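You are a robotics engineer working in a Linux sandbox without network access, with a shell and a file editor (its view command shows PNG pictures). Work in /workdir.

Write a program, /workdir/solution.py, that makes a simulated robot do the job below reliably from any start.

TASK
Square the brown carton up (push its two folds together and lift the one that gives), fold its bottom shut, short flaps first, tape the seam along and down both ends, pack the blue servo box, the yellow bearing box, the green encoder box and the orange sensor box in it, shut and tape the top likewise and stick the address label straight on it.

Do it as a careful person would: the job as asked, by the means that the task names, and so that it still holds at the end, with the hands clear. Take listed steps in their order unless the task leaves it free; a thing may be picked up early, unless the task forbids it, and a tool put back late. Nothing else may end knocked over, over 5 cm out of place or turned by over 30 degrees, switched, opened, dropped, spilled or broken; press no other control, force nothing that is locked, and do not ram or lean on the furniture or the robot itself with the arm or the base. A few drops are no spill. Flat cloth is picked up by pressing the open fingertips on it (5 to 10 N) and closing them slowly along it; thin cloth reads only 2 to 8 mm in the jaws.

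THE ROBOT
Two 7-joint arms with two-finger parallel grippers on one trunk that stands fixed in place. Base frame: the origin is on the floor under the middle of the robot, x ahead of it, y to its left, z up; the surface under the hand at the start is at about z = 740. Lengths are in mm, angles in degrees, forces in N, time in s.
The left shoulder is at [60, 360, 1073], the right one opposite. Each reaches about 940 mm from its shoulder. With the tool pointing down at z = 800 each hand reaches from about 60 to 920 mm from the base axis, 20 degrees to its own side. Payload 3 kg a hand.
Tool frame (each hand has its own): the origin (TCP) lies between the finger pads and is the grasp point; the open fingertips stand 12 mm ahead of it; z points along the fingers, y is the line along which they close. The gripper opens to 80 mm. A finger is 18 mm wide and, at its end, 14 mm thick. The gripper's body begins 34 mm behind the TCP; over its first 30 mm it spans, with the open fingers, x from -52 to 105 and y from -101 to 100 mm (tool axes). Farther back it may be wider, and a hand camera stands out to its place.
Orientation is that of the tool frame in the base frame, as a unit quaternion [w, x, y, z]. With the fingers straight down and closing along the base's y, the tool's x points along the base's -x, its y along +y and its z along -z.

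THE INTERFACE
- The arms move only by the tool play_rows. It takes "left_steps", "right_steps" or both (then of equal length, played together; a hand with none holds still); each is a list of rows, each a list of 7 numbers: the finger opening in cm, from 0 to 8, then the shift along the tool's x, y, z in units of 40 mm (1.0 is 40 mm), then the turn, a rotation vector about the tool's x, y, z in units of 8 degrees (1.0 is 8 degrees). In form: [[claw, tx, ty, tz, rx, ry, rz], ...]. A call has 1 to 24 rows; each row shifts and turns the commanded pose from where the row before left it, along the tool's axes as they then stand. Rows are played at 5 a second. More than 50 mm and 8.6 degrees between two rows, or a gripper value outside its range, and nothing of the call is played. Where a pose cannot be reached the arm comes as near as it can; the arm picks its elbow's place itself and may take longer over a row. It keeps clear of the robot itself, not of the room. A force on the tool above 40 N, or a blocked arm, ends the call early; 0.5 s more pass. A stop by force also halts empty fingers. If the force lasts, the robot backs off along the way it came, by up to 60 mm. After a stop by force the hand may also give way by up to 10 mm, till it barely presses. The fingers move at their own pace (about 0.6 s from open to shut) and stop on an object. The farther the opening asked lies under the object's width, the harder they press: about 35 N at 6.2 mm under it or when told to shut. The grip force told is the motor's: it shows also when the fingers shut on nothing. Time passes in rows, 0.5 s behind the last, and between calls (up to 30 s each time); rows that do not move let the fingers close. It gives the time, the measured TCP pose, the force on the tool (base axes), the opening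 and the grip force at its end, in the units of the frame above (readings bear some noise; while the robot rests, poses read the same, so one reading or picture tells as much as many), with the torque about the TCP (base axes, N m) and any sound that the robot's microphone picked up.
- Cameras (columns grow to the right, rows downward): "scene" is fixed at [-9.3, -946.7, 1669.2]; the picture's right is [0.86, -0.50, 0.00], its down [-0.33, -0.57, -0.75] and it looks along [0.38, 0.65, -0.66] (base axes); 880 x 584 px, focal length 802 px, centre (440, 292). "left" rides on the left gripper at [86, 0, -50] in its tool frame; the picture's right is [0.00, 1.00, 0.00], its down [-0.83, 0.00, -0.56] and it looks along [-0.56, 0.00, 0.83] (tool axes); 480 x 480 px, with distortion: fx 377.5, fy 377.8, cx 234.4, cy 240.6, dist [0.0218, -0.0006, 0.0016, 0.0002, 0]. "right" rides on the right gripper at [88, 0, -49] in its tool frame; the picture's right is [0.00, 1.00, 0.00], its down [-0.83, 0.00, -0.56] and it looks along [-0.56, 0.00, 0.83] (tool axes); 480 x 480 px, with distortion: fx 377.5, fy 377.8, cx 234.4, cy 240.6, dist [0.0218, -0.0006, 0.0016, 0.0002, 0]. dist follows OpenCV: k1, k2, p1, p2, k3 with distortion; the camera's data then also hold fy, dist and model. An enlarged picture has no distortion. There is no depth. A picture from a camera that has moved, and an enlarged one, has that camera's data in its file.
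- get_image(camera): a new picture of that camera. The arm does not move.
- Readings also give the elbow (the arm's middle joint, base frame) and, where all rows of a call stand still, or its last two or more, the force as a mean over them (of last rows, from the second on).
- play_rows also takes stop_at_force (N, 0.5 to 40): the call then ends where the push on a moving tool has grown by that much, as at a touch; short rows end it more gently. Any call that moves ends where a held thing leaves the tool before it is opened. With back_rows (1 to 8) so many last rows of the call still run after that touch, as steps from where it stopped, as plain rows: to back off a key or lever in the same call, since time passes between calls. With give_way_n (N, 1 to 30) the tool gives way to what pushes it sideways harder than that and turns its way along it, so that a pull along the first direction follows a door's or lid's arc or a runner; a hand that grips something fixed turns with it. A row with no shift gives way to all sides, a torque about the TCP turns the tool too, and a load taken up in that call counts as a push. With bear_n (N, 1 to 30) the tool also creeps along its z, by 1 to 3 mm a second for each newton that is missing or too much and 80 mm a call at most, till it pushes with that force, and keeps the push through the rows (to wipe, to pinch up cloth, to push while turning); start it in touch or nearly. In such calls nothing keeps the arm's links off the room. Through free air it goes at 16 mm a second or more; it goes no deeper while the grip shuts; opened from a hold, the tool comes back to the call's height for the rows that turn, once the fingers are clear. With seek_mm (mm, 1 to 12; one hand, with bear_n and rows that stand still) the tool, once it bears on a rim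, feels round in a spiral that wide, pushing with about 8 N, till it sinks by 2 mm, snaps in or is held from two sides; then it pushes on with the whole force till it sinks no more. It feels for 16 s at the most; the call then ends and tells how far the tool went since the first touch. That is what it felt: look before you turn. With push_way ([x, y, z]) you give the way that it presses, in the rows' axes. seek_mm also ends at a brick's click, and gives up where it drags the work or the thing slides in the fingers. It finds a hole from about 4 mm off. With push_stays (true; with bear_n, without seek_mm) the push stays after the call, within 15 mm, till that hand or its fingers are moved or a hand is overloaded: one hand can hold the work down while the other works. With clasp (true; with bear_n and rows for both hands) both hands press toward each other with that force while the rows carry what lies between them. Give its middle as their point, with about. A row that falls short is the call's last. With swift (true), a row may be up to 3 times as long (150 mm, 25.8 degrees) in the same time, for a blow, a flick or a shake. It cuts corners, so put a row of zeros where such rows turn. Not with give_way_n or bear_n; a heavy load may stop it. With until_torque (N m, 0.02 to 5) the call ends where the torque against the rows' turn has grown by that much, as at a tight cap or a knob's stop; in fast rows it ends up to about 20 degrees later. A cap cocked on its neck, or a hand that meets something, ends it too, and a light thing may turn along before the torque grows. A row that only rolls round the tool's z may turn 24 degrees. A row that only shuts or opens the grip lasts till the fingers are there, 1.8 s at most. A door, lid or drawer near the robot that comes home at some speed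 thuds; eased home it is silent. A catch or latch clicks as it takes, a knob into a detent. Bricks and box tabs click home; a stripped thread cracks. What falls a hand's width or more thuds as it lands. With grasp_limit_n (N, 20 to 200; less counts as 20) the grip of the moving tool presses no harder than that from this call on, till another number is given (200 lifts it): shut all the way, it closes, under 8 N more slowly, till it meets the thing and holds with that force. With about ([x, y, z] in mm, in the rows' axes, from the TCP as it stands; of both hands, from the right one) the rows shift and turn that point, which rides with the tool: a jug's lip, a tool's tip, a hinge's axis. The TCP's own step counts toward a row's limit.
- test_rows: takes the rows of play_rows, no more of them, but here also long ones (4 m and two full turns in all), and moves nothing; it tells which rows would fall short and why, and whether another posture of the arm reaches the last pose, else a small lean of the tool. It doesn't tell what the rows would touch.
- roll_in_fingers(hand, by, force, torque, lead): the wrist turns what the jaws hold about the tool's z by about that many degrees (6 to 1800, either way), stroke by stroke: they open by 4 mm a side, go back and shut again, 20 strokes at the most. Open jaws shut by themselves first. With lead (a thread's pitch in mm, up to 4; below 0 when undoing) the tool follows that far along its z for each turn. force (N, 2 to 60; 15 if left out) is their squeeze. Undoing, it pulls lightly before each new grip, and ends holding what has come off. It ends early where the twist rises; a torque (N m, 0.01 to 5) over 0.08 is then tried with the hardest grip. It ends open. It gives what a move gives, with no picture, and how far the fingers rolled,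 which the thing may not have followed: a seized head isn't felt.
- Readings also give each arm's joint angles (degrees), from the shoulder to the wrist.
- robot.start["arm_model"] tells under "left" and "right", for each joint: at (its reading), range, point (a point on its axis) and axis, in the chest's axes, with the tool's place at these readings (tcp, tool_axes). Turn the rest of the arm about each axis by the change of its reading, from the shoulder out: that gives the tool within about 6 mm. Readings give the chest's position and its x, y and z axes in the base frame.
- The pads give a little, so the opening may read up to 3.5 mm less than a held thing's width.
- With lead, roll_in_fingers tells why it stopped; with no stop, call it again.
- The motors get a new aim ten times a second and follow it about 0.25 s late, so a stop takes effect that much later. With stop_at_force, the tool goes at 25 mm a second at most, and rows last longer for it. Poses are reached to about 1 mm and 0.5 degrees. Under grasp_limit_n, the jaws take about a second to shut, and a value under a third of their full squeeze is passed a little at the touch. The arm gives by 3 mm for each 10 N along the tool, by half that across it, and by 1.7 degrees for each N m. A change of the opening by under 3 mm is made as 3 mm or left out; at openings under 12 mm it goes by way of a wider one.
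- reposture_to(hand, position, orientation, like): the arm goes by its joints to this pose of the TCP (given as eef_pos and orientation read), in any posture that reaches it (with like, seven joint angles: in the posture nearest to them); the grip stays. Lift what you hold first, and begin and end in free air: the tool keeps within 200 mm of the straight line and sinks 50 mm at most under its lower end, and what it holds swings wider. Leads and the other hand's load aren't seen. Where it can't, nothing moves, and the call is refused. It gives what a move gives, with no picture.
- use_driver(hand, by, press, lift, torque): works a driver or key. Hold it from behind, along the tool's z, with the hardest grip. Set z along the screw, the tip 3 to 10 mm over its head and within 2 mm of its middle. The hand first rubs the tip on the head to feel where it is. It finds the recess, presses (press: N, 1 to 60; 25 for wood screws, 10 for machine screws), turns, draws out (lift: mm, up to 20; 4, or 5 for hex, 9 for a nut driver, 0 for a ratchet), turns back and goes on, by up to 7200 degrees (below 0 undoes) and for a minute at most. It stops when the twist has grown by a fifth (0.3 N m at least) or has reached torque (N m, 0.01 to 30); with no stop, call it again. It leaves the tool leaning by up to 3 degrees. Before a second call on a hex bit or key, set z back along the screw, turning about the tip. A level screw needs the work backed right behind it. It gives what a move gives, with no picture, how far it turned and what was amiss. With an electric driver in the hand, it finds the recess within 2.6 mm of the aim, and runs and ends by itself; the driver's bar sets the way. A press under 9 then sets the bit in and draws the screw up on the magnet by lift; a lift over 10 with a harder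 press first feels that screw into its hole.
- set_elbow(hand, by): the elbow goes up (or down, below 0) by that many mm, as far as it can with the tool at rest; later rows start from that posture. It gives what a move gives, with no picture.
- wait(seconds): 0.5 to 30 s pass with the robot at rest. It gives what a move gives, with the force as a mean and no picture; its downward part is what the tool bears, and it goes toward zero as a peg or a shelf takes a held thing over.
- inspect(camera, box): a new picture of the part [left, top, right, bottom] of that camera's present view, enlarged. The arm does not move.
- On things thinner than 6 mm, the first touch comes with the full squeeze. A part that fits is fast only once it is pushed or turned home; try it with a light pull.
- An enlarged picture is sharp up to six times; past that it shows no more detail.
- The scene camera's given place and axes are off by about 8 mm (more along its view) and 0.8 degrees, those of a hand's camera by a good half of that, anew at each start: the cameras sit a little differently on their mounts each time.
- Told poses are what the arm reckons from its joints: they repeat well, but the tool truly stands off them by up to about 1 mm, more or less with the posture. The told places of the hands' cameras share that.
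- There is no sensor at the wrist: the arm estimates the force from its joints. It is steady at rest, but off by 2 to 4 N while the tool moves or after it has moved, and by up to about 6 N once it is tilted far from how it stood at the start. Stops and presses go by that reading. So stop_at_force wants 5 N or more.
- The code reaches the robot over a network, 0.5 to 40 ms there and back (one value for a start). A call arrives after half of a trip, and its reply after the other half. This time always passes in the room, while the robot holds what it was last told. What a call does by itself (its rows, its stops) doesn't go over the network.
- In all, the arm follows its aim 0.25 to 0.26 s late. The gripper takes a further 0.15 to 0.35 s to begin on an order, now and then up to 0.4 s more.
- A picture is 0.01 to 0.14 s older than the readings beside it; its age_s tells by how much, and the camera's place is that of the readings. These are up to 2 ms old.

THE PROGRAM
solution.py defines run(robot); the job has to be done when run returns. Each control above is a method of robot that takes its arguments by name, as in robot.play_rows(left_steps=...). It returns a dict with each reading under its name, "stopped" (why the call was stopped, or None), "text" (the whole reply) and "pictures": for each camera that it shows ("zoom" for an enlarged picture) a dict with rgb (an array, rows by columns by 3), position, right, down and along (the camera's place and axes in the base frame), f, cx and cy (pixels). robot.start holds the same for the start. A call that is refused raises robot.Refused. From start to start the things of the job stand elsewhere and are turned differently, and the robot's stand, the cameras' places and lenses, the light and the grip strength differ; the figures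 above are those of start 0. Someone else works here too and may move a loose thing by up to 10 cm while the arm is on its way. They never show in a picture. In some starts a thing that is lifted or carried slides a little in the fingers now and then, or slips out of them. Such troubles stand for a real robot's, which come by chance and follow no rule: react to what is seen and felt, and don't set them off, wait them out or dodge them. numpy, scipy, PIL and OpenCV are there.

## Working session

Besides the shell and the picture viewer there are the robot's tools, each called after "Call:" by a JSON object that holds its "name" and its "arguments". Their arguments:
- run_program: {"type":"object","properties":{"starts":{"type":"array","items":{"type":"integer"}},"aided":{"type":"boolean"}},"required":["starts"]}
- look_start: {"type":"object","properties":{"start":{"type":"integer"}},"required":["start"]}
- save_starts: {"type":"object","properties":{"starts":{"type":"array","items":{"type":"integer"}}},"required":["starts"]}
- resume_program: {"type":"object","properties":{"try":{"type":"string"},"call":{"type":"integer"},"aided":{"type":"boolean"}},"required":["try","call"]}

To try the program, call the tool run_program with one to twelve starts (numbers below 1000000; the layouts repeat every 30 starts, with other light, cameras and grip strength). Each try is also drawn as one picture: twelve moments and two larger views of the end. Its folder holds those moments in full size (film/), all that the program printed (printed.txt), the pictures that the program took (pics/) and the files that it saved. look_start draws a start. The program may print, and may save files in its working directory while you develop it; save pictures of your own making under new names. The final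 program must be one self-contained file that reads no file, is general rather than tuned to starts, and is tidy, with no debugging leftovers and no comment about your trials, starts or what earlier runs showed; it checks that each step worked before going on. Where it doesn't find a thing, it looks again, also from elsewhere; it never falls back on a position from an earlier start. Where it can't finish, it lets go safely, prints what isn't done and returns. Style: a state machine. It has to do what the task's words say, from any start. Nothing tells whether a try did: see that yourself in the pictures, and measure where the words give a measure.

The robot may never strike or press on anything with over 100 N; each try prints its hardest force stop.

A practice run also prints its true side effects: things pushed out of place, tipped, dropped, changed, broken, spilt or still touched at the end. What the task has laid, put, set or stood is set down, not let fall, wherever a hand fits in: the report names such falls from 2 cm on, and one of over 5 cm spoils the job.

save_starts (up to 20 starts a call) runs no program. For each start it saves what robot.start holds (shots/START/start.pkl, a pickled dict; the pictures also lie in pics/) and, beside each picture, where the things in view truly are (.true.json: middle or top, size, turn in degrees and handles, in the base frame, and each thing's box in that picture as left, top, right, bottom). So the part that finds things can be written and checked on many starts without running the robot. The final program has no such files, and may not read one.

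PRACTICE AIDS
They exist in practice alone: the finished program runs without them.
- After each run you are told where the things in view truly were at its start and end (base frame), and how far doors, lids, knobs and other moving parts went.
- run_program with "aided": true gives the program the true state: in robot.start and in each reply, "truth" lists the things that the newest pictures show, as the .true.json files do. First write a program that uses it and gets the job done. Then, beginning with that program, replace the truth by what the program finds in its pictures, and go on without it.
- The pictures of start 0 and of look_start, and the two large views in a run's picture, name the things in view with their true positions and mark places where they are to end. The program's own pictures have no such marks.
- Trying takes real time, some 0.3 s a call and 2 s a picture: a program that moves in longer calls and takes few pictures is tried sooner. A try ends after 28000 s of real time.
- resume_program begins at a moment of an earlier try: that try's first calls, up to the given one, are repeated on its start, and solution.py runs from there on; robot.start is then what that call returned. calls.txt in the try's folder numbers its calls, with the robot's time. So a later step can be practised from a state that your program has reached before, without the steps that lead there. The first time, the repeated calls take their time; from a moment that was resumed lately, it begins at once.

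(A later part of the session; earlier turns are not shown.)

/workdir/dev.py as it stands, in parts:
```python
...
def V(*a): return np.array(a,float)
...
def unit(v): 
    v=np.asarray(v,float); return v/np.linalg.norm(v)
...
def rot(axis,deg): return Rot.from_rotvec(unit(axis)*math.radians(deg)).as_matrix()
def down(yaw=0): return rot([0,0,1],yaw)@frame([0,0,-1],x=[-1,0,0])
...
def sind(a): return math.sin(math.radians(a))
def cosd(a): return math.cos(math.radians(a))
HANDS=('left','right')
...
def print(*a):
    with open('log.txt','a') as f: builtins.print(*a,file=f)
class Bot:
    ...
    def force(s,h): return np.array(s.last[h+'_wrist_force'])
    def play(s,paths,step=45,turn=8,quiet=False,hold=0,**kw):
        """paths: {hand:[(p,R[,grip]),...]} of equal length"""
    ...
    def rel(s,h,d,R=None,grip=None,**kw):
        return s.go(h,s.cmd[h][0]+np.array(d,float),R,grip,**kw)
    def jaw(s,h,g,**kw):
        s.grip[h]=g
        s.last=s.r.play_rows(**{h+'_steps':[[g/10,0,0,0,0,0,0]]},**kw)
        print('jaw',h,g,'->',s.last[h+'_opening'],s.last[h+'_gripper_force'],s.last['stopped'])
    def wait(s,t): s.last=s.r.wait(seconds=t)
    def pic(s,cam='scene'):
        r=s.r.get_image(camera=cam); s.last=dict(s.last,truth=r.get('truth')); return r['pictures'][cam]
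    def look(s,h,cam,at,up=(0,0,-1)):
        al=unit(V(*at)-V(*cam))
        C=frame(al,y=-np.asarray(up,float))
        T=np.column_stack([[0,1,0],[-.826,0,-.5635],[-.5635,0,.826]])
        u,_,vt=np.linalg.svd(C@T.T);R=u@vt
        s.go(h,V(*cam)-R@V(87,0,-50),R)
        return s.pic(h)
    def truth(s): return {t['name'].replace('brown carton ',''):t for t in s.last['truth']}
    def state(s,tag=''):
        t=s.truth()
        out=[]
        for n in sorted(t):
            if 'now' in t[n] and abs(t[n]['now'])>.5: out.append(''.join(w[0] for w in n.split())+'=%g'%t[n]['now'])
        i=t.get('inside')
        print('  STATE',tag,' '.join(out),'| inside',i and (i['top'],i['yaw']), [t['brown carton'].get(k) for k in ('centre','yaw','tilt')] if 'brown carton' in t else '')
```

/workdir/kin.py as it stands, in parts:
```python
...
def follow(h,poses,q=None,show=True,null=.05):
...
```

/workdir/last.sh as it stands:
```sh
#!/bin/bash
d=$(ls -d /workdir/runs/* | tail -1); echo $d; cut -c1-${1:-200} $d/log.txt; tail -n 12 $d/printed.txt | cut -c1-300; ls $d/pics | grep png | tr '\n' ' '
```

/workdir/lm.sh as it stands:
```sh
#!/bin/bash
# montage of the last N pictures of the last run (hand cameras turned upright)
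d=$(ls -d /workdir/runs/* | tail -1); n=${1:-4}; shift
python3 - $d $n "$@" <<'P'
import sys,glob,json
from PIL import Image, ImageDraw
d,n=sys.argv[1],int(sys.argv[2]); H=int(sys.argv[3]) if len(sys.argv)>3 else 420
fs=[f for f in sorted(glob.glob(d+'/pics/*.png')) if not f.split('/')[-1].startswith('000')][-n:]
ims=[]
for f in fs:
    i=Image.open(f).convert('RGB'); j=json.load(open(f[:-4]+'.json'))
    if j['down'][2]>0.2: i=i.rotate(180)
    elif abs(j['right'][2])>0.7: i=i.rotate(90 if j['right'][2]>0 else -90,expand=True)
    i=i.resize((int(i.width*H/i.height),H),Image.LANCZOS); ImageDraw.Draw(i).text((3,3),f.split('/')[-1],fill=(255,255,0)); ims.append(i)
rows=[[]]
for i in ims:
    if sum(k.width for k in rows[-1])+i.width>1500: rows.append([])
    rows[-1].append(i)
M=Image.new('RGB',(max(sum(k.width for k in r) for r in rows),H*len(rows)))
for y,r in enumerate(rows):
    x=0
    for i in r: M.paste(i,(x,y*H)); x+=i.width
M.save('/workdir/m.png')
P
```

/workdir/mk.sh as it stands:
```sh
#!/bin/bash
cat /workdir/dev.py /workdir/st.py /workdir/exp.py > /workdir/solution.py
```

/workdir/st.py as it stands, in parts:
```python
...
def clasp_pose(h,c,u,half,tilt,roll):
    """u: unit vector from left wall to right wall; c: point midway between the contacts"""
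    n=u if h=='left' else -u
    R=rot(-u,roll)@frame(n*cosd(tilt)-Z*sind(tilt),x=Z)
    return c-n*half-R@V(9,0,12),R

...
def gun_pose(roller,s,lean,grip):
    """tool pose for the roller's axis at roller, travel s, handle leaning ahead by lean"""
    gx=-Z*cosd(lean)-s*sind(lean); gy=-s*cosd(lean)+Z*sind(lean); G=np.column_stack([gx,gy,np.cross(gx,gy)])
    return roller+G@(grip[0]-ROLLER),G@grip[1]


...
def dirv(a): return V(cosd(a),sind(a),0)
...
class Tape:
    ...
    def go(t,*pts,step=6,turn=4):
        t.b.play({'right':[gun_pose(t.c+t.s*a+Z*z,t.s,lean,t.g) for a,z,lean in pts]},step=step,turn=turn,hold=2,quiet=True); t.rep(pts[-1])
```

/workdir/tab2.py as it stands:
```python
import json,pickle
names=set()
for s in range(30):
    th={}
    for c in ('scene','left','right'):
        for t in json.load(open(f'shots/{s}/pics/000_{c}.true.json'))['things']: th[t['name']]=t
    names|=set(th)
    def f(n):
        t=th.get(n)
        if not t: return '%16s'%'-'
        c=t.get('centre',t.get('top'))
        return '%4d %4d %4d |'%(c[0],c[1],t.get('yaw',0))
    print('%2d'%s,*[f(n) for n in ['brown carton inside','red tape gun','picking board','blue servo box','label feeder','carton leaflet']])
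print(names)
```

View /workdir/m.png

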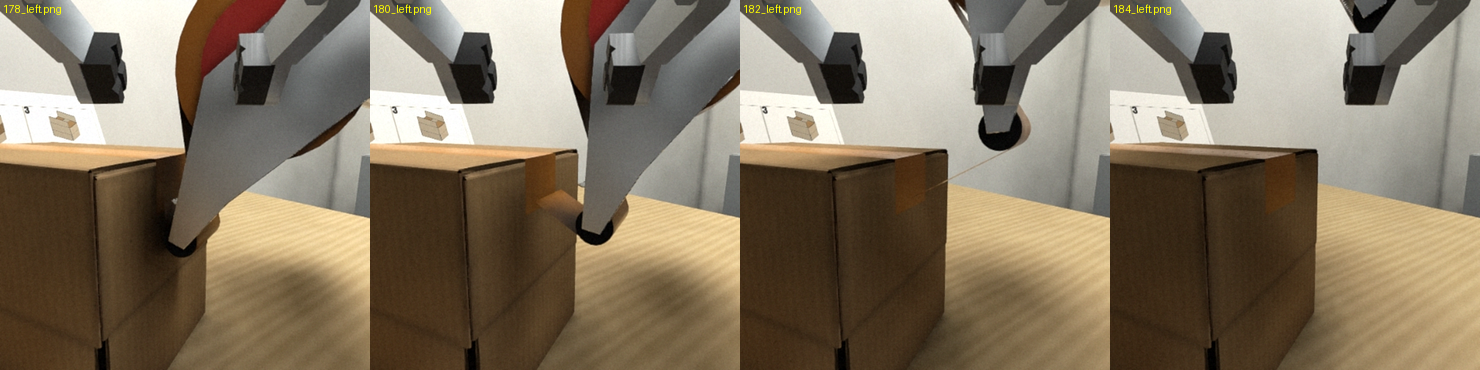

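```bash
cd /workdir; cat > exp.py <<'E'
def run(robot):
    b=Bot(robot)
    c=V(470.5,-191,924); s=dirv(-155); t=Tape(b,c,s); n=t.n; go=t.go
    b.cmd['right']=gun_pose(c+s*40+Z*10,s,45,t.g)
    go((60,10,45),(80,10,45),(100,10,45),(110,10,50),(117,7,55),(121,4,58),(121,-4,58))
    for p in ((118,-10,58),(115,-20,58),(115,-30,58),(115,-40,58),(115,-50,58),(115,-60,58),(130,-55,55)): go(p)
    b.rel('left',Z*40,step=15,quiet=True)
    b.rel('left',Z*40-n*100,quiet=True)
    go((150,-40,45)); go((160,0,30)); go((160,20,30)); go((160,30,30)); go((160,40,30)); go((160,80,10))
    b.look('left',c+s*250-n*120+Z*20,c+s*114-Z*40)
    b.state()
E
./mk.sh
```

```text
(no output)
```

Call:
{"name": "resume_program", "arguments": {"try": "029_start0", "call": 119, "aided": true}}

```text
start 0: the program ran to its end; ended at 250 s after 19 calls; force stops 0; side effects: sp gun is still touched; picture: runs/037_start0/film.png
truly, at the start (base frame, mm): blue servo box middle [451.0, 172.0, 769.0], turned -107.0 degrees; brown carton inside top [358.0, -162.0, 823.0], turned -86.0 degrees; yellow bearing box middle [423.0, 81.0, 763.0], turned -107.0 degrees; green encoder box middle [368.0, 197.0, 766.0], turned -107.0 degrees; orange sensor box middle [341.0, 106.0, 767.0], turned -107.0 degrees; address label middle [556.0, 138.0, 815.0], turned -76.0 degrees; label feeder middle [600.0, 149.0, 777.0], turned -76.0 degrees; picking board middle [391.0, 143.0, 744.0], turned -107.0 degrees; brown carton back top flap middle [506.0, -312.0, 751.0], turned to 0.0 degrees (shut 90.0, open 0.0); brown carton right top flap middle [504.0, -342.0, 745.0], turned to -0.0 degrees (shut 90.0, open 0.0); brown carton back wall middle [415.0, -318.0, 751.0], turned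 to 178.0 degrees (shut 90.0, open 0.0); brown carton right wall middle [417.0, -349.0, 745.0], turned to 2.0 degrees (shut 90.0, open 0.0); carton leaflet middle [782.0, -169.0, 873.0], turned -86.0 degrees; red tape gun middle [435.0, -515.0, 769.0], turned -2.0 degrees; brown carton front top flap middle [494.0, -152.0, 742.0], turned to 0.0 degrees (shut 90.0, open 0.0); brown carton left top flap middle [488.0, -122.0, 748.0], turned to 0.0 degrees (shut 90.0, open 0.0)
truly, at the end (base frame, mm): brown carton middle [437.0, -117.0, 871.0], turned -155.0 degrees; blue servo box middle [451.0, 172.0, 769.0], turned -107.0 degrees; brown carton inside top [472.0, -191.0, 916.0], turned -155.0 degrees; yellow bearing box middle [423.0, 81.0, 763.0], turned -107.0 degrees; green encoder box middle [368.0, 197.0, 766.0], turned -107.0 degrees; address label middle [556.0, 138.0, 815.0], turned -76.0 degrees; red tape gun middle [349.0, -247.0, 1152.0], turned 28.0 degrees; brown carton right wall middle [371.0, -238.0, 871.0], turned to 89.9 degrees (shut 90.0, open 0.0); brown carton right bottom flap middle [407.0, -221.0, 918.0], turned to 90.0 degrees (shut 90.0, open 0.0); brown carton front bottom flap middle [454.0, -153.0, 922.0], turned to 90.3 degrees (shut 90.0, open 0.0); brown carton right top flap middle [370.0, -238.0, 784.0], turned to 0.0 degrees (shut 90.0, open 0.0); brown carton back bottom flap middle [489.0, -228.0, 922.0], turned to 90.2 degrees (shut 90.0, open 0.0); brown carton back wall middle [506.0, -265.0, 871.0], turned to 90.1 degrees (shut 90.0, open 0.0); brown carton front top flap middle [437.0, -117.0, 780.0], turned to 1.2 degrees (shut 90.0, open 0.0); brown carton back top flap middle [506.0, -264.0, 780.0], turned to 1.1 degrees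 (shut 90.0, open 0.0); picking board middle [391.0, 143.0, 744.0], turned -107.0 degrees
truly, parts that move: brown carton back top flap turns from 90 (shut) to 0 (open) degrees: 0 at the start, 0 to 1.7 on the way, 1.1 at the end; brown carton right top flap turns from 90 (shut) to 0 (open) degrees: -0 at the start, -0 to -0 on the way, 0 at the end; brown carton back wall turns from 90 (shut) to 0 (open) degrees: 178 at the start, 90.1 to 178 on the way, 90.1 at the end; brown carton right wall turns from 90 (shut) to 0 (open) degrees: 2 at the start, 2 to 89.9 on the way, 89.9 at the end; brown carton front top flap turns from 90 (shut) to 0 (open) degrees: 0 at the start, 0 to 1.2 on the way, 1.2 at the end; brown carton left top flap turns from 90 (shut) to 0 (open) degrees: 0 at the start, 0 to 0 on the way, 0 at the end; brown carton front bottom flap turns from 90 (shut) to 0 (open) degrees: 90.3 at the start, 90.3 to 90.3 on the way, 90.3 at the end; brown carton right bottom flap turns from 90 (shut) to 0 (open) degrees: 90 at the start, 90 to 90 on the way, 90 at the end
```

```bash
cd /workdir; ./last.sh; ./lm.sh 1 370
```

```text
/workdir/runs/037_start0
  ?? heard rip, rip
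  ?? heard rip
(121, -4, 58) roller 126.8 -5.1 F s 6.9 z -3.4 T -0.58 op 21.8 FL [1.9 0.6 9.4]
(118, -10, 58) roller 125.0 -12.2 F s 8.1 z -1.5 T -0.94 op 22.0 FL [3.  0.5 9.3]
  ?? heard rip
(115, -20, 58) roller 123.2 -22.8 F s 8.7 z -2.2 T -0.93 op 22.1 FL [3.3 0.8 9.2]
(115, -30, 58) roller 122.8 -32.4 F s 8.9 z -2.9 T -0.98 op 22.2 FL [3.4 0.9 9.4]
  ?? heard rip
(115, -40, 58) roller 122.8 -41.5 F s 5.7 z -2.6 T -0.82 op 22.2 FL [3.4 1.  9.2]
(115, -50, 58) roller 122.7 -51.7 F s 7.5 z -1.2 T -0.85 op 22.2 FL [3.5 1.1 9.3]
(115, -60, 58) roller 123.0 -60.8 F s 5.7 z -2.4 T -0.79 op 22.2 FL [3.4 1.1 9.5]
(130, -55, 55) roller 135.5 -54.6 F s 3.1 z -2.4 T -0.44 op 22.2 FL [3.1 0.9 9.8]
(150, -40, 45) roller 154.2 -37.5 F s 2.4 z -3.0 T -0.24 op 22.1 FL [ 2.6 -1.6  0.3]
(160, 0, 30) roller 162.8 2.8 F s 3.7 z -1.2 T -0.13 op 22.1 FL [ 1.5 -1.2  0.3]
(160, 20, 30) roller 162.8 22.5 F s 3.9 z -1.6 T -0.17 op 22.1 FL [ 1.5 -1.1  0.2]
(160, 30, 30) roller 162.9 32.2 F s 4.9 z -3.4 T -0.24 op 22.1 FL [ 1.4 -1.   0.2]
  ?? heard snap
(160, 40, 30) roller 162.0 42.5 F s 3.1 z -2.1 T -0.25 op 22.1 FL [ 1.5 -1.   0.1]
(160, 80, 10) roller 161.7 82.5 F s 4.2 z -2.8 T -0.23 op 21.8 FL [ 1.8  0.  -0.1]
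250.2 l [ 288.6 -216.   957.1] err [ 0.6  0.1 -3. ] 0.5 F [ 1.5 -0.8  0.8] op 40.0 q [-40 -40 111 126   9  20  58]
  STATE  bbf=90.2 btf=1.1 bw=90.1 fbf=90.3 ftf=1.2 rbf=90 rw=89.9 | inside ([472.0, -191.0, 916.0], -155.0) [[437.0, -117.0, 871.0], -155.0, 90]
178_left.png 
```

View /workdir/m.png

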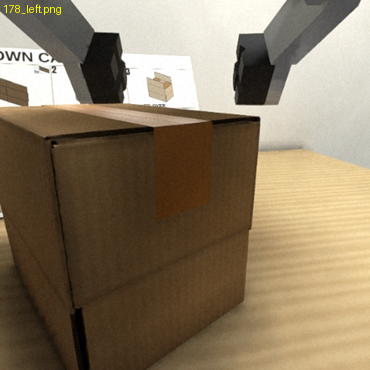

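```bash
cd /workdir
cat kin.py; cat k1.py; tail -2 runs/037_start0/calls.txt; python3 tab2.py | head -40
```

```text
import numpy as np, pickle
from scipy.spatial.transform import Rotation as Rot
M=pickle.load(open('/workdir/shots/0/start.pkl','rb'))['arm_model']
CH=np.array([0,0,1073.])
def rod(a,t):
    K=np.array([[0,-a[2],a[1]],[a[2],0,-a[0]],[-a[1],a[0],0]]); return np.eye(3)+np.sin(t)*K+(1-np.cos(t))*K@K
def fk(h,q):
    m=M[h]; R=np.eye(3); t=np.zeros(3); P=[];A=[]
    for i in range(7):
        a=np.array(m['axis'][i]);a/=np.linalg.norm(a); p=np.array(m['point'][i])
        P.append(R@p+t+CH);A.append(R@a)
        Ri=rod(a,np.radians(q[i]-m['at'][i])); t=t+R@(p-Ri@p); R=R@Ri
    return R@np.array(m['tcp'])+t+CH, R@np.array(m['tool_axes']).T, np.array(P),np.array(A)
LO,HI=np.array(M['right']['range']).T
def ik(h,p,R,q,it=60,null=0.0,qref=None):
    q=np.array(q,float)
    for k in range(it):
        p1,R1,P,A=fk(h,q)
        e=np.r_[(p-p1)/300,Rot.from_matrix(R@R1.T).as_rotvec()]
        if np.linalg.norm(e)<1e-4 and (k>8 or not null): break
        J=np.r_[np.cross(A,p1-P).T/300,A.T]
        Ji=J.T@np.linalg.inv(J@J.T+1e-4*np.eye(6))
        dq=Ji@e
        if null:
            g=-((q-(LO+HI)/2)/((HI-LO)/2))**7
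            if qref is not None: g+= -np.radians(q-qref)*.3
            dq+=(np.eye(7)-Ji@J)@g*null
        dq*=min(1,.3/np.abs(dq).max())
        q=np.clip(q+np.degrees(dq),LO,HI)
    p1,R1,P,A=fk(h,q)
    return q,np.linalg.norm(p-p1)+np.degrees(np.linalg.norm(Rot.from_matrix(R@R1.T).as_rotvec()))
HOME={'left':[12,-7,5,135,1,51,16],'right':[1,-7,3,129,0,58,4]}
def follow(h,poses,q=None,show=True,null=.05):
    q=np.array(HOME[h] if q is None else q,float); out=[]
    for p,R in poses:
        p0,R0,_,_=fk(h,q); rv=Rot.from_matrix(R0.T@R).as_rotvec()
        n=int(max(1,np.linalg.norm(p-p0)/40,np.degrees(np.linalg.norm(rv))/8)); 
        for i in range(1,n+1): q,e=ik(h,p0+(p-p0)*i/n,R0@Rot.from_rotvec(rv*i/n).as_matrix(),q,null=null)
        P=fk(h,q)[2]
        if show: print(h[0],np.round(p).astype(int),'q',np.round(q).astype(int),'margin %d'%np.minimum(q-LO,HI-q).min(),'err %.1f'%e,'elbow',np.round(P[3]).astype(int),'wrist',np.round(P[5]).astype(int))
        out.append(q)
    return out
from kin import *
import builtins
exec(open('dev.py').read()); exec(open('st.py').read()); print=builtins.print
for pitch,gam,cx,cy in((0,180,440,-215),(0,150,440,-215),(0,30,490,-170),(15,15,490,-170)):
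    print('pitch',pitch,'gam',gam)
    g=gun_tool(pitch); s=V(-sind(gam),cosd(gam),0); c=V(cx,cy,926)
    ps=[(V(381,-529,769),g[1]),(V(500,-450,1100),g[1]),gun_pose(V(600,-300,950),-X,0,g)]
    ps+=[gun_pose(c-s*127-Z*50,s,0,g),gun_pose(c+Z*12,s,20,g),gun_pose(c+s*114+Z*12,s,45,g),gun_pose(c+s*127-Z*50,s,45,g)]
    follow('right',ps)
137 250.2 s play_rows
138 250.2 s get_image
 0  358 -162  -86 |  435 -515   -2 |  391  143 -107 |  451  172 -107 |  600  149  -76 |  782 -169  -86 |
 1  394 -100 -112 |  425 -512    3 |                -  455  186 -109 |  623  104  -78 |  759 -204  -88 |
 2  379 -100 -102 |                -  383  141  -94 |  434  182  -94 |  603  100 -100 |  753 -222 -101 |
 3  424 -148  -76 |                -                -  427  158  -92 |  578  112  -97 |                -
 4  358 -110 -102 |                -  379  129  -83 |  421  180  -83 |  591  103 -112 |                -
 5  383 -134  -73 |                -                -  415  184  -88 |                -  733 -203  -94 |
 6  347 -171  -99 |  436 -563   21 |                -  423  151  -94 |  573  119 -106 |  770 -220  -83 |
 7  364 -157  -97 |  439 -541   16 |                -  447  189  -89 |  610  131  -68 |  737 -201  -96 |
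 8  369 -138  -84 |                -                -  415  177  -86 |  590  105 -107 |  757 -229  -80 |
 9  397 -125  -85 |                -  396  134  -86 |  440  183  -86 |  602  136  -76 |  721 -183  -98 |
10  438 -123  -90 |                -                -  441  177 -103 |  581  144  -93 |  766 -191  -91 |
11  338 -120  -76 |                -  384  159  -99 |  438  195  -99 |  616  110 -105 |  771 -208  -94 |
12  389 -130 -109 |                -  377  108  -87 |  423  156  -87 |  585  136  -80 |  741 -187  -88 |
13  352 -102  -82 |                -  385  144  -97 |  438  183  -97 |  589  125  -73 |  725 -206  -74 |
14  422  -86 -104 |                -  397  140  -95 |  449  181  -95 |  619  130  -78 |  758 -180  -88 |
15  385 -119  -90 |                -                -  444  180  -89 |  584  143  -79 |  743 -173  -73 |
16  392 -145  -98 |                -  376  107  -91 |  424  152  -91 |  566   81  -80 |                -
17  360 -139  -88 |                -                -  438  165 -103 |  613   95  -83 |                -
18  413 -123 -103 |                -                -  425  162  -83 |  597  134  -59 |  732 -191  -84 |
19  336 -177  -79 |                -                -  452  161 -107 |  628  130  -98 |                -
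20  380 -154  -63 |  453 -515   -8 |  385  145  -87 |  430  193  -87 |  585  122 -123 |  758 -236  -85 |
21  371 -152  -65 |                -                -  424  182  -83 |  624  135  -91 |  741 -174  -77 |
22  446 -135 -114 |                -  387  145  -84 |  430  195  -84 |  570   97  -93 |  773 -215  -92 |
23  424 -122  -96 |  458 -512    3 |                -  420  179  -84 |  563  111  -96 |  745 -212  -89 |
24  406 -133 -100 |                -  376  131  -80 |  416  183  -80 |  605  126 -101 |  794 -182  -88 |
25  376 -114 -106 |                -  397  131 -104 |  454  164 -104 |  620  112  -85 |  788 -193  -96 |
26  394 -157  -77 |                -  389  112  -77 |  426  167  -77 |  627  133  -76 |  735 -181  -80 |
27  399 -107  -77 |                -                -  443  193 -101 |  588  127  -87 |  720 -189  -85 |
28  370 -119  -82 |                -                -  435  170  -94 |  577  109 -100 |                -
29  366 -135  -89 |                -                -  439  174  -98 |  593  100  -77 |  756 -238 -101 |
{'brown carton inside', 'brown carton front top flap', 'yellow bearing box', 'blue servo box', 'red hose plug', 'red tape gun', 'brown carton back top flap', 'green hose plug', 'brown carton right wall', 'carton leaflet', 'green encoder box', 'brown carton right bottom flap', 'orange sensor box', 'label feeder', 'brown carton left bottom flap', 'brown carton front bottom flap', 'picking board', 'address label', 'brown carton back wall', 'brown carton', 'brown carton left wall', 'brown carton back bottom flap', 'brown carton right top flap', 'brown carton left top flap'}
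```

```bash
cd /workdir
python3 - <<'E'
import json
for t in json.load(open('shots/0/pics/000_scene.true.json')):
    if any(k in t['name'] for k in ('inside','label','box')): print(t)
E
cat > k2.py <<'E'
from kin import *
import builtins
exec(open('dev.py').read()); exec(open('st.py').read()); print=builtins.print
for h in HANDS:
  for tilt,a0 in ((25,90),(25,60),(10,75)):
    print(h,tilt,a0)
    ps=[]
    for f in (0,.5,1):
        u=dirv(-65-25*f); c=V(471+36,-191+17,890)*(1-f)+V(390,-191,894)*f+Z*30*(f==.5)
        ps.append(clasp_pose(h,c,u,82,tilt,a0-90*f))
    ps=[(ps[0][0]+Z*150,ps[0][1])]+ps
    u=-Y
    ps+=[clasp_pose(h,V(450,-191,894),u,82,25,90),clasp_pose(h,V(410,-191,831),u,82,25,0)]
    follow(h,ps)
E
python3 k2.py
```

```text
left 25 90
l [ 463  -88 1040] q [-161  -24  164  136  -74  -33  -66] margin 0 err 376.7 elbow [ 259  318 1329] wrist [ 472  341 1000]
l [463 -88 890] q [-164  -43  164  130  -76  -33  -82] margin 0 err 404.0 elbow [ 329  306 1250] wrist [467 366 887]
l [425 -89 920] q [-157  -34  164  131  -80  -33 -113] margin 0 err 319.2 elbow [ 292  288 1291] wrist [485 311 949]
l [390 -94 891] q [-146  -34  164  138  -65  -33 -167] margin 0 err 240.4 elbow [ 272  243 1292] wrist [429 243 932]
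l [447 -94 894] q [-164  -50  164  100 -105  -33  -62] margin 0 err 434.8 elbow [ 348  301 1216] wrist [624 335 939]
l [410 -94 828] q [-151  -43  164  133  -65  -33 -172] margin 0 err 284.2 elbow [ 310  248 1251] wrist [443 280 883]
left 25 60
l [ 464  -88 1038] q [ 22   6  17 133 114  53 100] margin 18 err 0.0 elbow [ 153  298 1380] wrist [ 400   97 1150]
l [464 -88 888] q [ 20  26  16 129 119  58  81] margin 37 err 0.0 elbow [ 250  265 1321] wrist [ 426   95 1013]
l [427 -88 919] q [ 27  15  17 134 122  42  43] margin 40 err 0.0 elbow [ 189  266 1358] wrist [ 372   64 1075]
l [392 -94 891] q [ 34  16  14 138 142  45 -19] margin 21 err 0.0 elbow [ 185  251 1354] wrist [ 335   58 1047]
l [447 -94 894] q [ 15  38  16 116  88  80 117] margin 2 err 0.0 elbow [ 303  272 1272] wrist [498 110 972]
l [410 -94 828] q [ 27  29  17 130 120  45  17] margin 43 err 0.0 elbow [ 247  239 1312] wrist [385  58 992]
left 10 75
l [ 461  -90 1038] q [ 139  -99  -95  123 -162    9  -45] margin 0 err 2.6 elbow [ 349  502 1017] wrist [ 481  132 1008]
l [461 -90 888] q [ 137  -99 -106  115 -164    3  -59] margin 0 err 82.0 elbow [ 339  514 1001] wrist [514 175 910]
l [425 -90 916] q [ 140  -99 -108  120 -158    1 -103] margin 0 err 19.0 elbow [346 500 998] wrist [472 140 903]
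l [392 -96 887] q [ 141  -99 -112  120 -155   -2 -155] margin 0 err 24.2 elbow [347 493 993] wrist [455 135 873]
l [447 -94 894] q [ 164  -95 -116   74 -159  -33  -31] margin 0 err 141.5 elbow [ 381  375 1012] wrist [630 120 847]
l [410 -94 828] q [ 151  -88 -119  115 -143   -3 -139] margin 11 err 0.0 elbow [ 373  451 1046] wrist [468 121 855]
right 25 90
r [ 545 -263 1040] q [ 13  41 -26  87  55 141 119] margin 0 err 0.0 elbow [ 324 -337 1264] wrist [ 677 -428 1117]
r [ 545 -263  890] q [ 17  59 -31  82  57 137 106] margin 13 err 0.0 elbow [ 366 -313 1176] wrist [ 688 -414  975]
r [ 467 -277  920] q [ 31  30 -44 123  57 109  63] margin 50 err 0.0 elbow [ 269 -302 1317] wrist [ 535 -437 1063]
r [ 390 -288  891] q [ 37   5 -52 156  69  75  20] margin 17 err 0.0 elbow [ 161 -365 1383] wrist [ 361 -440 1054]
r [ 447 -288  894] q [ 26  44 -44 122  65 126  97] margin 22 err 0.0 elbow [ 319 -295 1261] wrist [ 525 -480  981]
r [ 410 -288  828] q [ 38  28 -50 149  82  87   9] margin 25 err 0.0 elbow [ 252 -290 1328] wrist [ 396 -439  994]
right 25 60
r [ 545 -263 1038] q [  0  30  -8  94  45 123  95] margin 23 err 0.0 elbow [ 290 -372 1304] wrist [ 649 -425 1154]
r [ 545 -263  888] q [  2  45 -10  93  44 114  85] margin 33 err 0.0 elbow [ 341 -362 1239] wrist [ 658 -414 1012]
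r [ 469 -277  919] q [  2  15 -13 134  55  86  42] margin 40 err 0.0 elbow [ 219 -373 1358] wrist [ 484 -437 1076]
r [ 392 -288  891] q [ -1   1 -15 162  80  71 -14] margin 12 err 0.0 elbow [ 144 -383 1388] wrist [ 328 -439 1045]
r [ 447 -288  894] q [  2  34 -18 123  57 112 104] margin 15 err 0.0 elbow [ 302 -378 1292] wrist [ 515 -484  979]
r [ 410 -288  828] q [  5  19 -18 149  74  74  12] margin 24 err 0.0 elbow [ 237 -369 1347] wrist [ 392 -439  993]
right 10 75
r [ 541 -263 1038] q [  2  29 -15 103  58 124 110] margin 9 err 0.0 elbow [ 284 -372 1310] wrist [ 616 -459 1120]
r [ 541 -263  888] q [  5  46 -17  99  58 119  97] margin 21 err 0.0 elbow [ 344 -359 1234] wrist [ 630 -449  979]
r [ 466 -276  916] q [  6  24 -21 130  62 102  50] margin 44 err 0.0 elbow [ 262 -368 1329] wrist [ 496 -468 1029]
r [ 392 -286  887] q [  2  15 -23 153  73  90  -4] margin 21 err 0.0 elbow [ 216 -385 1359] wrist [ 366 -475 1007]
r [ 447 -288  894] q [  9  36 -26 123  59 116 102] margin 17 err 0.0 elbow [ 307 -356 1286] wrist [ 518 -483  980]
r [ 410 -288  828] q [ 15  20 -27 149  76  77  11] margin 24 err 0.0 elbow [ 241 -352 1345] wrist [ 393 -439  994]Traceback (most recent call last):
  File "<stdin>", line 3, in <module>
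  File "<stdin>", line 3, in <genexpr>
TypeError: string indices must be integers, not 'str'
```

```bash
cd /workdir; python3 - <<'E'
import json
d=json.load(open('shots/0/pics/000_scene.true.json'))
for t in (d['things'] if 'things' in d else list(d.values())[-1]):
    if any(k in t['name'] for k in ('inside','label','box')): print({k:v for k,v in t.items() if k!='box'})
E
cat >> st.py <<'E'
def put_gun(b,H,yaw,gx=40):
    p=H+gx*dirv(yaw)
    b.go('right',p+V(60,30,300),down(yaw),quiet=True); b.go('right',p+Z*30,quiet=True); b.go('right',p+Z*.5,step=8,hold=1); b.jaw('right',60)
    b.rel('right',Z*250,quiet=True)
def flip(b,c0,u0,c1,u1,off,az,lift,tilt=25,grip=40,half=78.5,by=-90):
    """c0,c1: wall centre before and after; off: contact from c0"""
    def both(c,u,half,az,up=0): return {h:[clasp_pose(h,c+Z*up,u,half,tilt,az)+(grip,)] for h in HANDS}
    b.play(both(c0+off,u0,125,az,130))
    b.play(both(c0+off,u0,105,az),quiet=True)
    b.play(both(c0+off,u0,half,az),step=6,hold=2); b.state('closed')
    o0=V(off@np.cross(Z,u0),0,off[2]); path={h:[] for h in HANDS}
    for f in np.linspace(0,1,13):
        uu=unit(u0+(u1-u0)*f); cc=c0+(c1-c0)*f; o=rot(Y,by*f)@o0; o=np.cross(Z,uu)*o[0]+Z*o[2]
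        cc[2]=lift(f)+12
        for h in HANDS: path[h].append(clasp_pose(h,cc+o,uu,half,tilt,az+by*f))
    b.play({h:path[h][:7] for h in HANDS},step=10,turn=3); b.state('mid')
    b.play({h:path[h][7:] for h in HANDS},step=10,turn=3); b.state('turned')
    b.play(both(c1+o,u1,half,az+by),step=6,hold=2); b.state('down')
    b.play(both(c1+o,u1,100,az+by),step=6,hold=1,quiet=True); b.state('let go')
    b.play(both(c1+o,u1,125,az+by,130),quiet=True)
E
cat > exp.py <<'E'
def run(robot):
    b=Bot(robot)
    b.go('left',V(400,100,1100),down(0),quiet=True)
    put_gun(b,V(341,-529,769),-2)
    b.pic(); b.state()
    u=dirv(-65); w=np.cross(Z,u)
    b.go('right',V(480,-350,1100),down(45),quiet=True)
    flip(b,V(472,-191,871),u,V(430,-191,854),-Y,w*30+Z*15,60,lambda f:740+131*cosd(90*f)+114*sind(90*f))
    b.pic(); b.state()
    flip(b,V(430,-191,854),-Y,V(440,-170,793),-Y,X*28+Z*20,65,lambda f:740+114*cosd(90*f)+53*sind(90*f),tilt=30,grip=30)
    b.pic(); b.state()
E
./mk.sh
```

```text
{'name': 'blue servo box', 'centre': [451.0, 172.0, 769.0], 'size': [70.0, 45.0, 40.0], 'yaw': -107.0, 'tilt': 0, 'foot_top_z': [749.0, 789.0]}
{'name': 'brown carton inside', 'top': [358.0, -162.0, 823.0], 'size': [208.0, 148.0], 'yaw': -86.0}
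{'name': 'yellow bearing box', 'centre': [423.0, 81.0, 763.0], 'size': [52.0, 52.0, 28.0], 'yaw': -107.0, 'tilt': 0, 'foot_top_z': [749.0, 777.0]}
{'name': 'green encoder box', 'centre': [368.0, 197.0, 766.0], 'size': [62.0, 42.0, 34.0], 'yaw': -107.0, 'tilt': 0, 'foot_top_z': [749.0, 783.0]}
{'name': 'orange sensor box', 'centre': [341.0, 106.0, 767.0], 'size': [48.0, 48.0, 36.0], 'yaw': -107.0, 'tilt': 0, 'foot_top_z': [749.0, 785.0]}
{'name': 'address label', 'centre': [556.0, 138.0, 815.0], 'size': [50.0, 75.0, 0.0], 'yaw': -76.0, 'tilt': 0, 'foot_top_z': [815.0, 816.0]}
{'name': 'label feeder', 'centre': [600.0, 149.0, 777.0], 'size': [120.0, 118.0, 75.0], 'yaw': -76.0, 'tilt': 0, 'foot_top_z': [740.0, 815.0]}
```

Call:
{"name": "resume_program", "arguments": {"try": "037_start0", "call": 136, "aided": true}}

```text
start 0: the program ran to its end; ended at 303 s after 26 calls; force stops 0; side effects: none; picture: runs/038_start0/film.png
truly, at the start (base frame, mm): blue servo box middle [451.0, 172.0, 769.0], turned -107.0 degrees; brown carton inside top [358.0, -162.0, 823.0], turned -86.0 degrees; yellow bearing box middle [423.0, 81.0, 763.0], turned -107.0 degrees; green encoder box middle [368.0, 197.0, 766.0], turned -107.0 degrees; orange sensor box middle [341.0, 106.0, 767.0], turned -107.0 degrees; address label middle [556.0, 138.0, 815.0], turned -76.0 degrees; label feeder middle [600.0, 149.0, 777.0], turned -76.0 degrees; picking board middle [391.0, 143.0, 744.0], turned -107.0 degrees; brown carton back top flap middle [506.0, -312.0, 751.0], turned to 0.0 degrees (shut 90.0, open 0.0); brown carton right top flap middle [504.0, -342.0, 745.0], turned to -0.0 degrees (shut 90.0, open 0.0); brown carton back wall middle [415.0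, -318.0, 751.0], turned to 178.0 degrees (shut 90.0, open 0.0); brown carton right wall middle [417.0, -349.0, 745.0], turned to 2.0 degrees (shut 90.0, open 0.0); carton leaflet middle [782.0, -169.0, 873.0], turned -86.0 degrees; red tape gun middle [435.0, -515.0, 769.0], turned -2.0 degrees; brown carton front top flap middle [494.0, -152.0, 742.0], turned to 0.0 degrees (shut 90.0, open 0.0); brown carton left top flap middle [488.0, -122.0, 748.0], turned to 0.0 degrees (shut 90.0, open 0.0)
truly, at the end (base frame, mm): brown carton middle [514.0, -88.0, 871.0], turned -180.0 degrees; blue servo box middle [451.0, 172.0, 769.0], turned -107.0 degrees; brown carton inside top [514.0, -170.0, 916.0], turned -180.0 degrees; yellow bearing box middle [423.0, 81.0, 763.0], turned -107.0 degrees; green encoder box middle [368.0, 197.0, 766.0], turned -107.0 degrees; orange sensor box middle [341.0, 106.0, 767.0], turned -107.0 degrees; address label middle [556.0, 138.0, 815.0], turned -76.0 degrees; brown carton back wall middle [514.0, -252.0, 871.0], turned to 90.1 degrees (shut 90.0, open 0.0); brown carton front bottom flap middle [514.0, -129.0, 922.0], turned to 90.2 degrees (shut 90.0, open 0.0); brown carton back bottom flap middle [514.0, -211.0, 922.0], turned to 90.0 degrees (shut 90.0, open 0.0); brown carton right bottom flap middle [443.0, -170.0, 918.0], turned to 89.9 degrees (shut 90.0, open 0.0); brown carton right wall middle [402.0, -170.0, 871.0], turned to 89.9 degrees (shut 90.0, open 0.0); brown carton back top flap middle [514.0, -252.0, 780.0], turned to 0.4 degrees (shut 90.0, open 0.0); brown carton right top flap middle [402.0, -170.0, 784.0], turned to 0.0 degrees (shut 90.0, open 0.0); picking board middle [391.0, 143.0, 744.0], turned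 -107.0 degrees; red tape gun middle [436.0, -515.0, 769.0], turned -2.0 degrees
truly, parts that move: brown carton back top flap turns from 90 (shut) to 0 (open) degrees: 0 at the start, 0 to 1.7 on the way, 0.4 at the end; brown carton right top flap turns from 90 (shut) to 0 (open) degrees: -0 at the start, -0 to -0 on the way, 0 at the end; brown carton back wall turns from 90 (shut) to 0 (open) degrees: 178 at the start, 90.1 to 178 on the way, 90.1 at the end; brown carton right wall turns from 90 (shut) to 0 (open) degrees: 2 at the start, 2 to 89.9 on the way, 89.9 at the end; brown carton front top flap turns from 90 (shut) to 0 (open) degrees: 0 at the start, 0 to 0 on the way, 0 at the end; brown carton left top flap turns from 90 (shut) to 0 (open) degrees: 0 at the start, 0 to 0 on the way, 0 at the end; brown carton front bottom flap turns from 90 (shut) to 0 (open) degrees: 90.3 at the start, 90.2 to 90.3 on the way, 90.2 at the end; brown carton right bottom flap turns from 90 (shut) to 0 (open) degrees: 90 at the start, 89.9 to 90 on the way, 89.9 at the end
```

```bash
cd /workdir; ./last.sh; ./lm.sh 2 370
```

```text
/workdir/runs/038_start0
257.8 r [ 381.  -530.4  769.5] err [-0.2 -0.   0.7] 0.5 F [ 1.4  0.9 -4. ] op 21.8 q [-12  17  -9 159  32   5 -50]
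jaw right 60 -> 59.9 0.0 None
  STATE  bbf=90.2 btf=1.1 bw=90.1 fbf=90.3 rbf=90 rw=89.9 | inside None [[437.0, -117.0, 871.0], -155.0, 90]
268.1 l [ 437.7  -52.9 1014.5] err [-0.1  0.2 -0.3] 0.3 F [ 1.2 -1.8 -0.2] op 40.0 q [-46  62  93 135 104   6  71]
268.1 r [ 555.8 -306.  1014.5] err [ 0.  -0.4 -0.2] 0.1 F [-2.7 -1.9  0.4] op 39.8 q [ 11  38 -27  89  48 131  87]
271.2 l [457.4 -95.  884.5] err [-1.7  4.3 -0.4] 0.1 F [-5.5  9.6  3.1] op 40.2 q [-30  67  72 124 105  14  58]
271.2 r [ 536.1 -263.9  884.5] err [ 2.5 -5.5  0. ] 0.3 F [  3.6 -13.3   1.4] op 40.0 q [ 14  47 -25  94  50 119  79]
  STATE closed bbf=90.2 btf=1.1 bw=90.1 fbf=90.3 rbf=90 rw=89.9 | inside None [[438.0, -117.0, 871.0], -155.0, 90]
275.8 l [440.4 -97.9 954.1] err [ 0.2  4.1 -0.2] 0.7 F [-0.5  9.   0.1] op 40.1 q [-26  39  75 127 117  13  28]
275.8 r [ 480.7 -279.8  954.1] err [ 0.9 -5.3 -0.4] 0.6 F [  0.9 -12.8  -0.6] op 39.8 q [ 17  13 -30 131  56  91  45]
  STATE mid bbf=90.2 bw=90.1 fbf=90.3 rbf=90 rw=89.9 | inside ([476.0, -186.0, 941.0], -167.0) [[472.0, -103.0, 899.0], -167.0, 90]
279.9 l [416.5 -97.8 893.3] err [-0.3  5.4 -0.7] 0.3 F [ 2.3 10.7 -0.7] op 40.0 q [ -5  28  50 133 139  34 -31]
279.9 r [ 416.5 -284.2  893.3] err [-0.3 -5.5  0.1] 0.4 F [ -0.1 -13.5   1.2] op 39.8 q [ 15   4 -30 158  82  72 -13]
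  STATE turned bbf=90.1 bw=90.1 fbf=90.3 rbf=90 rw=89.9 | inside None [[500.0, -109.0, 871.0], -180.0, 90]
281.2 l [416.5 -97.8 881.3] err [ 0.5  5.  -0.9] 0.3 F [ 3.  12.9 -0.5] op 40.0 q [ -5  30  50 132 139  34 -34]
281.2 r [ 416.5 -284.2  881.3] err [-0.7 -5.4 -0. ] 0.3 F [ -1.  -15.5   1.7] op 39.8 q [ 15   7 -30 158  83  73 -15]
  STATE down bbf=90.1 bw=90.1 fbf=90.2 rbf=90 rw=89.9 | inside None [[500.0, -109.0, 871.0], -180.0, 90]
  STATE let go bbf=90.1 bw=90.1 fbf=90.2 rbf=90 rw=89.9 | inside None [[500.0, -109.0, 871.0], -180.0, 90]
  STATE  bbf=90.1 bw=90.1 fbf=90.2 rbf=90 rw=89.9 | inside None [[500.0, -109.0, 871.0], -180.0, 90]
286.9 l [ 456.4  -51.1 1003.2] err [-0.8  0.2 -0.2] 0.2 F [ 2.4 -2.6  1.8] op 30.0 q [-20  25  51 124  69  66 112]
286.9 r [ 456.4 -330.9 1003.2] err [-0.5 -0.2  0.2] 0.6 F [-3.1 -1.6  3.6] op 29.9 q [  9  16 -30 124  48 113  92]
289.9 l [456.4 -97.6 873.2] err [ 1.7  4.8 -0. ] 0.3 F [-0.2 10.8  2.7] op 30.0 q [ -8  46  43 115  65  55 104]
289.9 r [ 456.4 -284.4  873.2] err [ 0.6 -6.   0.4] 0.3 F [ -2.5 -14.3   2.3] op 29.9 q [ 11  32 -25 124  55 104  82]
  STATE closed bbf=90.1 bw=90.1 fbf=90.2 rbf=90 rw=89.9 | inside None [[501.0, -110.0, 871.0], 180.0, 90]
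294.5 l [440.  -87.1 902.3] err [ 2.2  5.4 -0.7] 0.4 F [ 2.3 12.8  0.6] op 30.0 q [-12  32  55 128  82  31  60]
294.5 r [ 440.  -273.9  902.3] err [ 1.3 -5.  -0.2] 0.3 F [ -1.6 -14.9   1. ] op 29.9 q [ 15   9 -26 144  61  77  47]
  STATE mid bbf=90.1 bw=90.1 fbf=90.2 rbf=89.9 rw=89.9 | inside None [[514.0, -98.0, 871.0], -180.0, 90]
298.6 l [420.8 -76.6 831.4] err [ 0.2  5.2 -1.1] 0.3 F [0.8 8.3 0.9] op 30.0 q [  2  33  41 131 139  32 -30]
298.6 r [ 420.8 -263.4  831.4] err [ 0.6 -5.6 -0.1] 0.2 F [ -1.5 -11.2   2.3] op 29.9 q [ 14  14 -22 155  92  67 -16]
  STATE turned bbf=90 bw=90.1 fbf=90.2 rbf=89.9 rw=89.9 | inside None [[514.0, -88.0, 871.0], -180.0, 90]
299.9 l [420.8 -76.6 819.4] err [ 0.5  4.7 -0.7] 0.6 F [ 0.3 10.3  0.5] op 30.0 q [  3  35  40 130 140  33 -32]
299.9 r [ 420.8 -263.4  819.4] err [ 0.3 -5.5  0.1] 0.3 F [  0.5 -13.2  -0.5] op 29.9 q [ 16  17 -23 154  93  69 -17]
  STATE down bbf=90 bw=90.1 fbf=90.2 rbf=89.9 rw=89.9 | inside None [[514.0, -88.0, 871.0], -180.0, 90]
  STATE let go bbf=90 bw=90.1 fbf=90.2 rbf=89.9 rw=89.9 | inside None [[514.0, -88.0, 871.0], -180.0, 90]
  STATE  bbf=90 fbf=90.2 rbf=89.9 rw=89.9 | inside None [[514.0, -88.0, 871.0], -180.0, 90]
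184_scene.png 195_scene.png 205_scene.png 
```

View /workdir/m.png

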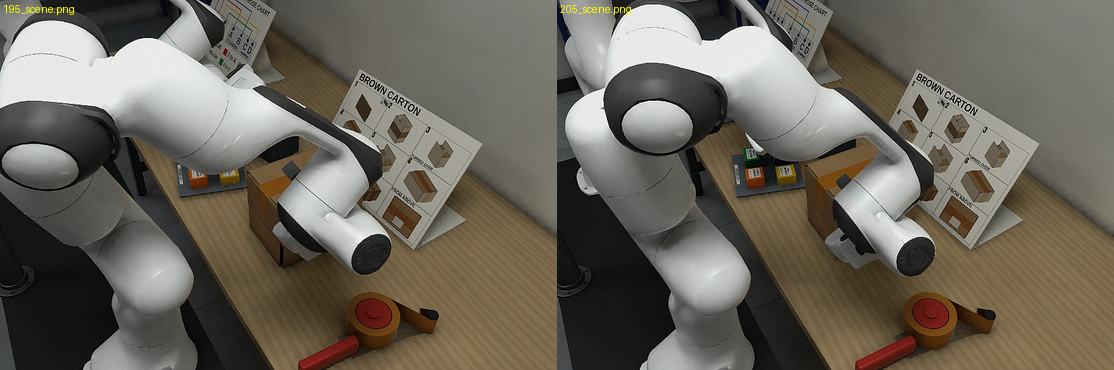

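```bash
cd /workdir; grep STATE runs/023_start0/log.txt | cut -c1-150 | sed -n 1,20p | sed 's/.*| //' | tr '\n' ';'; tail -1 runs/038_start0/calls.txt
cat > exp.py <<'E'
def run(robot):
    b=Bot(robot); b.pic()
    def where(tag):
        t=b.truth(); k=t['brown carton']; print(tag,k['centre'],k['yaw'],k['tilt'],t['back bottom flap']['centre'] if 'centre' in t['back bottom flap'] else t['back bottom flap'],b.force('left'),b.force('right'))
    for tilt,half,g in ((0,78.5,60),(15,78.5,60),(25,78.5,60),(25,72,60)):
        k=b.truth()['brown carton']['centre']; c=V(k[0],k[1]-82,885)
        def both(half,az,up=0): return {h:[clasp_pose(h,c+Z*up,-Y,half,tilt,az)+(g,)] for h in HANDS}
        b.play(both(100,0),quiet=True); b.play(both(half,0),step=6,hold=2,quiet=True); where(('closed',tilt,half))
        b.play(both(half,0,40),step=10,hold=1,quiet=True); where('up'); b.wait(3); where('3s')
        b.play(both(half,12,40),turn=3,hold=1,quiet=True); where('12'); b.play(both(half,0,40),turn=3,hold=1,quiet=True); where('0')
        z=b.truth()['brown carton']['centre'][2]
        b.play(both(half,0,40-(z-871)),step=10,hold=1,quiet=True);  b.play(both(100,0,40-(z-871)),step=6,quiet=True)
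E
./mk.sh
```

```text
inside None [[430.0, -250.0, 742.0], -88.0, 0];inside None [[430.0, -250.0, 771.0], -88.0, 0];inside ([387.0, -248.0, 915.0], -88.0) [[421.0, -247.0, 828.0], -88.0, 8];inside ([389.0, -245.0, 921.0], -88.0) [[410.0, -245.0, 830.0], -88.0, 15];inside ([392.0, -242.0, 926.0], -88.0) [[402.0, -243.0, 834.0], -88.0, 22];inside ([395.0, -239.0, 932.0], -88.0) [[393.0, -240.0, 838.0], -88.0, 30];inside ([399.0, -236.0, 935.0], -88.0) [[385.0, -237.0, 843.0], -88.0, 37];inside ([403.0, -232.0, 940.0], -89.0) [[377.0, -233.0, 851.0], -89.0, 45];inside ([408.0, -229.0, 944.0], -89.0) [[371.0, -231.0, 859.0], -89.0, 52];inside ([414.0, -227.0, 947.0], -89.0) [[366.0, -229.0, 867.0], -89.0, 60];inside ([420.0, -224.0, 950.0], -89.0) [[362.0, -225.0, 877.0], -89.0, 67];inside ([427.0, -221.0, 951.0], -89.0) [[360.0, -223.0, 887.0], -89.0, 75];inside ([433.0, -218.0, 952.0], -89.0) [[358.0, -219.0, 897.0], -89.0, 82];inside ([440.0, -215.0, 944.0], -89.0) [[358.0, -216.0, 899.0], -89.0, 90];inside ([440.0, -216.0, 916.0], -89.0) [[359.0, -217.0, 872.0], -89.0, 90];inside ([440.0, -215.0, 916.0], -89.0) [[358.0, -216.0, 871.0], -89.0, 90];162 303.4 s get_image
```

Call:
{"name": "resume_program", "arguments": {"try": "038_start0", "call": 162, "aided": true}}

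```text
start 0: the program ran to its end; ended at 359 s after 33 calls; force stops 0; side effects: none; picture: runs/039_start0/film.png
truly, at the start (base frame, mm): blue servo box middle [451.0, 172.0, 769.0], turned -107.0 degrees; brown carton inside top [358.0, -162.0, 823.0], turned -86.0 degrees; yellow bearing box middle [423.0, 81.0, 763.0], turned -107.0 degrees; green encoder box middle [368.0, 197.0, 766.0], turned -107.0 degrees; orange sensor box middle [341.0, 106.0, 767.0], turned -107.0 degrees; address label middle [556.0, 138.0, 815.0], turned -76.0 degrees; label feeder middle [600.0, 149.0, 777.0], turned -76.0 degrees; picking board middle [391.0, 143.0, 744.0], turned -107.0 degrees; brown carton back top flap middle [506.0, -312.0, 751.0], turned to 0.0 degrees (shut 90.0, open 0.0); brown carton right top flap middle [504.0, -342.0, 745.0], turned to -0.0 degrees (shut 90.0, open 0.0); brown carton back wall middle [415.0, -318.0, 751.0], turned to 178.0 degrees (shut 90.0, open 0.0); brown carton right wall middle [417.0, -349.0, 745.0], turned to 2.0 degrees (shut 90.0, open 0.0); carton leaflet middle [782.0, -169.0, 873.0], turned -86.0 degrees; red tape gun middle [435.0, -515.0, 769.0], turned -2.0 degrees; brown carton front top flap middle [494.0, -152.0, 742.0], turned to 0.0 degrees (shut 90.0, open 0.0); brown carton left top flap middle [488.0, -122.0, 748.0], turned to 0.0 degrees (shut 90.0, open 0.0)
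truly, at the end (base frame, mm): brown carton middle [512.0, -89.0, 871.0], turned -180.0 degrees; blue servo box middle [451.0, 172.0, 769.0], turned -107.0 degrees; brown carton inside top [513.0, -171.0, 916.0], turned -180.0 degrees; yellow bearing box middle [423.0, 81.0, 763.0], turned -107.0 degrees; green encoder box middle [368.0, 197.0, 766.0], turned -107.0 degrees; orange sensor box middle [341.0, 106.0, 767.0], turned -107.0 degrees; brown carton back wall middle [513.0, -253.0, 871.0], turned to 90.1 degrees (shut 90.0, open 0.0); brown carton back bottom flap middle [512.0, -212.0, 922.0], turned to 89.7 degrees (shut 90.0, open 0.0); brown carton front bottom flap middle [512.0, -130.0, 922.0], turned to 90.1 degrees (shut 90.0, open 0.0); brown carton right bottom flap middle [441.0, -172.0, 918.0], turned to 89.8 degrees (shut 90.0, open 0.0); brown carton back top flap middle [513.0, -253.0, 780.0], turned to 0.5 degrees (shut 90.0, open 0.0); brown carton front top flap middle [512.0, -90.0, 780.0], turned to 0.4 degrees (shut 90.0, open 0.0); brown carton left wall middle [624.0, -171.0, 871.0], turned to 89.9 degrees (shut 90.0, open 0.0); brown carton right wall middle [401.0, -172.0, 871.0], turned to 89.9 degrees (shut 90.0, open 0.0); brown carton left top flap middle [624.0, -171.0, 784.0], turned to -0.0 degrees (shut 90.0, open 0.0); brown carton right top flap middle [401.0, -172.0, 784.0], turned to 0.0 degrees (shut 90.0, open 0.0)
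truly, parts that move: brown carton back top flap turns from 90 (shut) to 0 (open) degrees: 0 at the start, 0 to 1.1 on the way, 0.5 at the end; brown carton right top flap turns from 90 (shut) to 0 (open) degrees: -0 at the start, -0 to -0 on the way, 0 at the end; brown carton back wall turns from 90 (shut) to 0 (open) degrees: 178 at the start, 90.1 to 178 on the way, 90.1 at the end; brown carton right wall turns from 90 (shut) to 0 (open) degrees: 2 at the start, 2 to 89.9 on the way, 89.9 at the end; brown carton front top flap turns from 90 (shut) to 0 (open) degrees: 0 at the start, 0 to 1.2 on the way, 0.4 at the end; brown carton left top flap turns from 90 (shut) to 0 (open) degrees: 0 at the start, 0 to 0 on the way, -0 at the end; brown carton front bottom flap turns from 90 (shut) to 0 (open) degrees: 90.3 at the start, 90.1 to 90.3 on the way, 90.1 at the end; brown carton back bottom flap turns from 90 (shut) to 0 (open) degrees: 90.2 at the start, 89.7 to 90.2 on the way, 89.7 at the end
```

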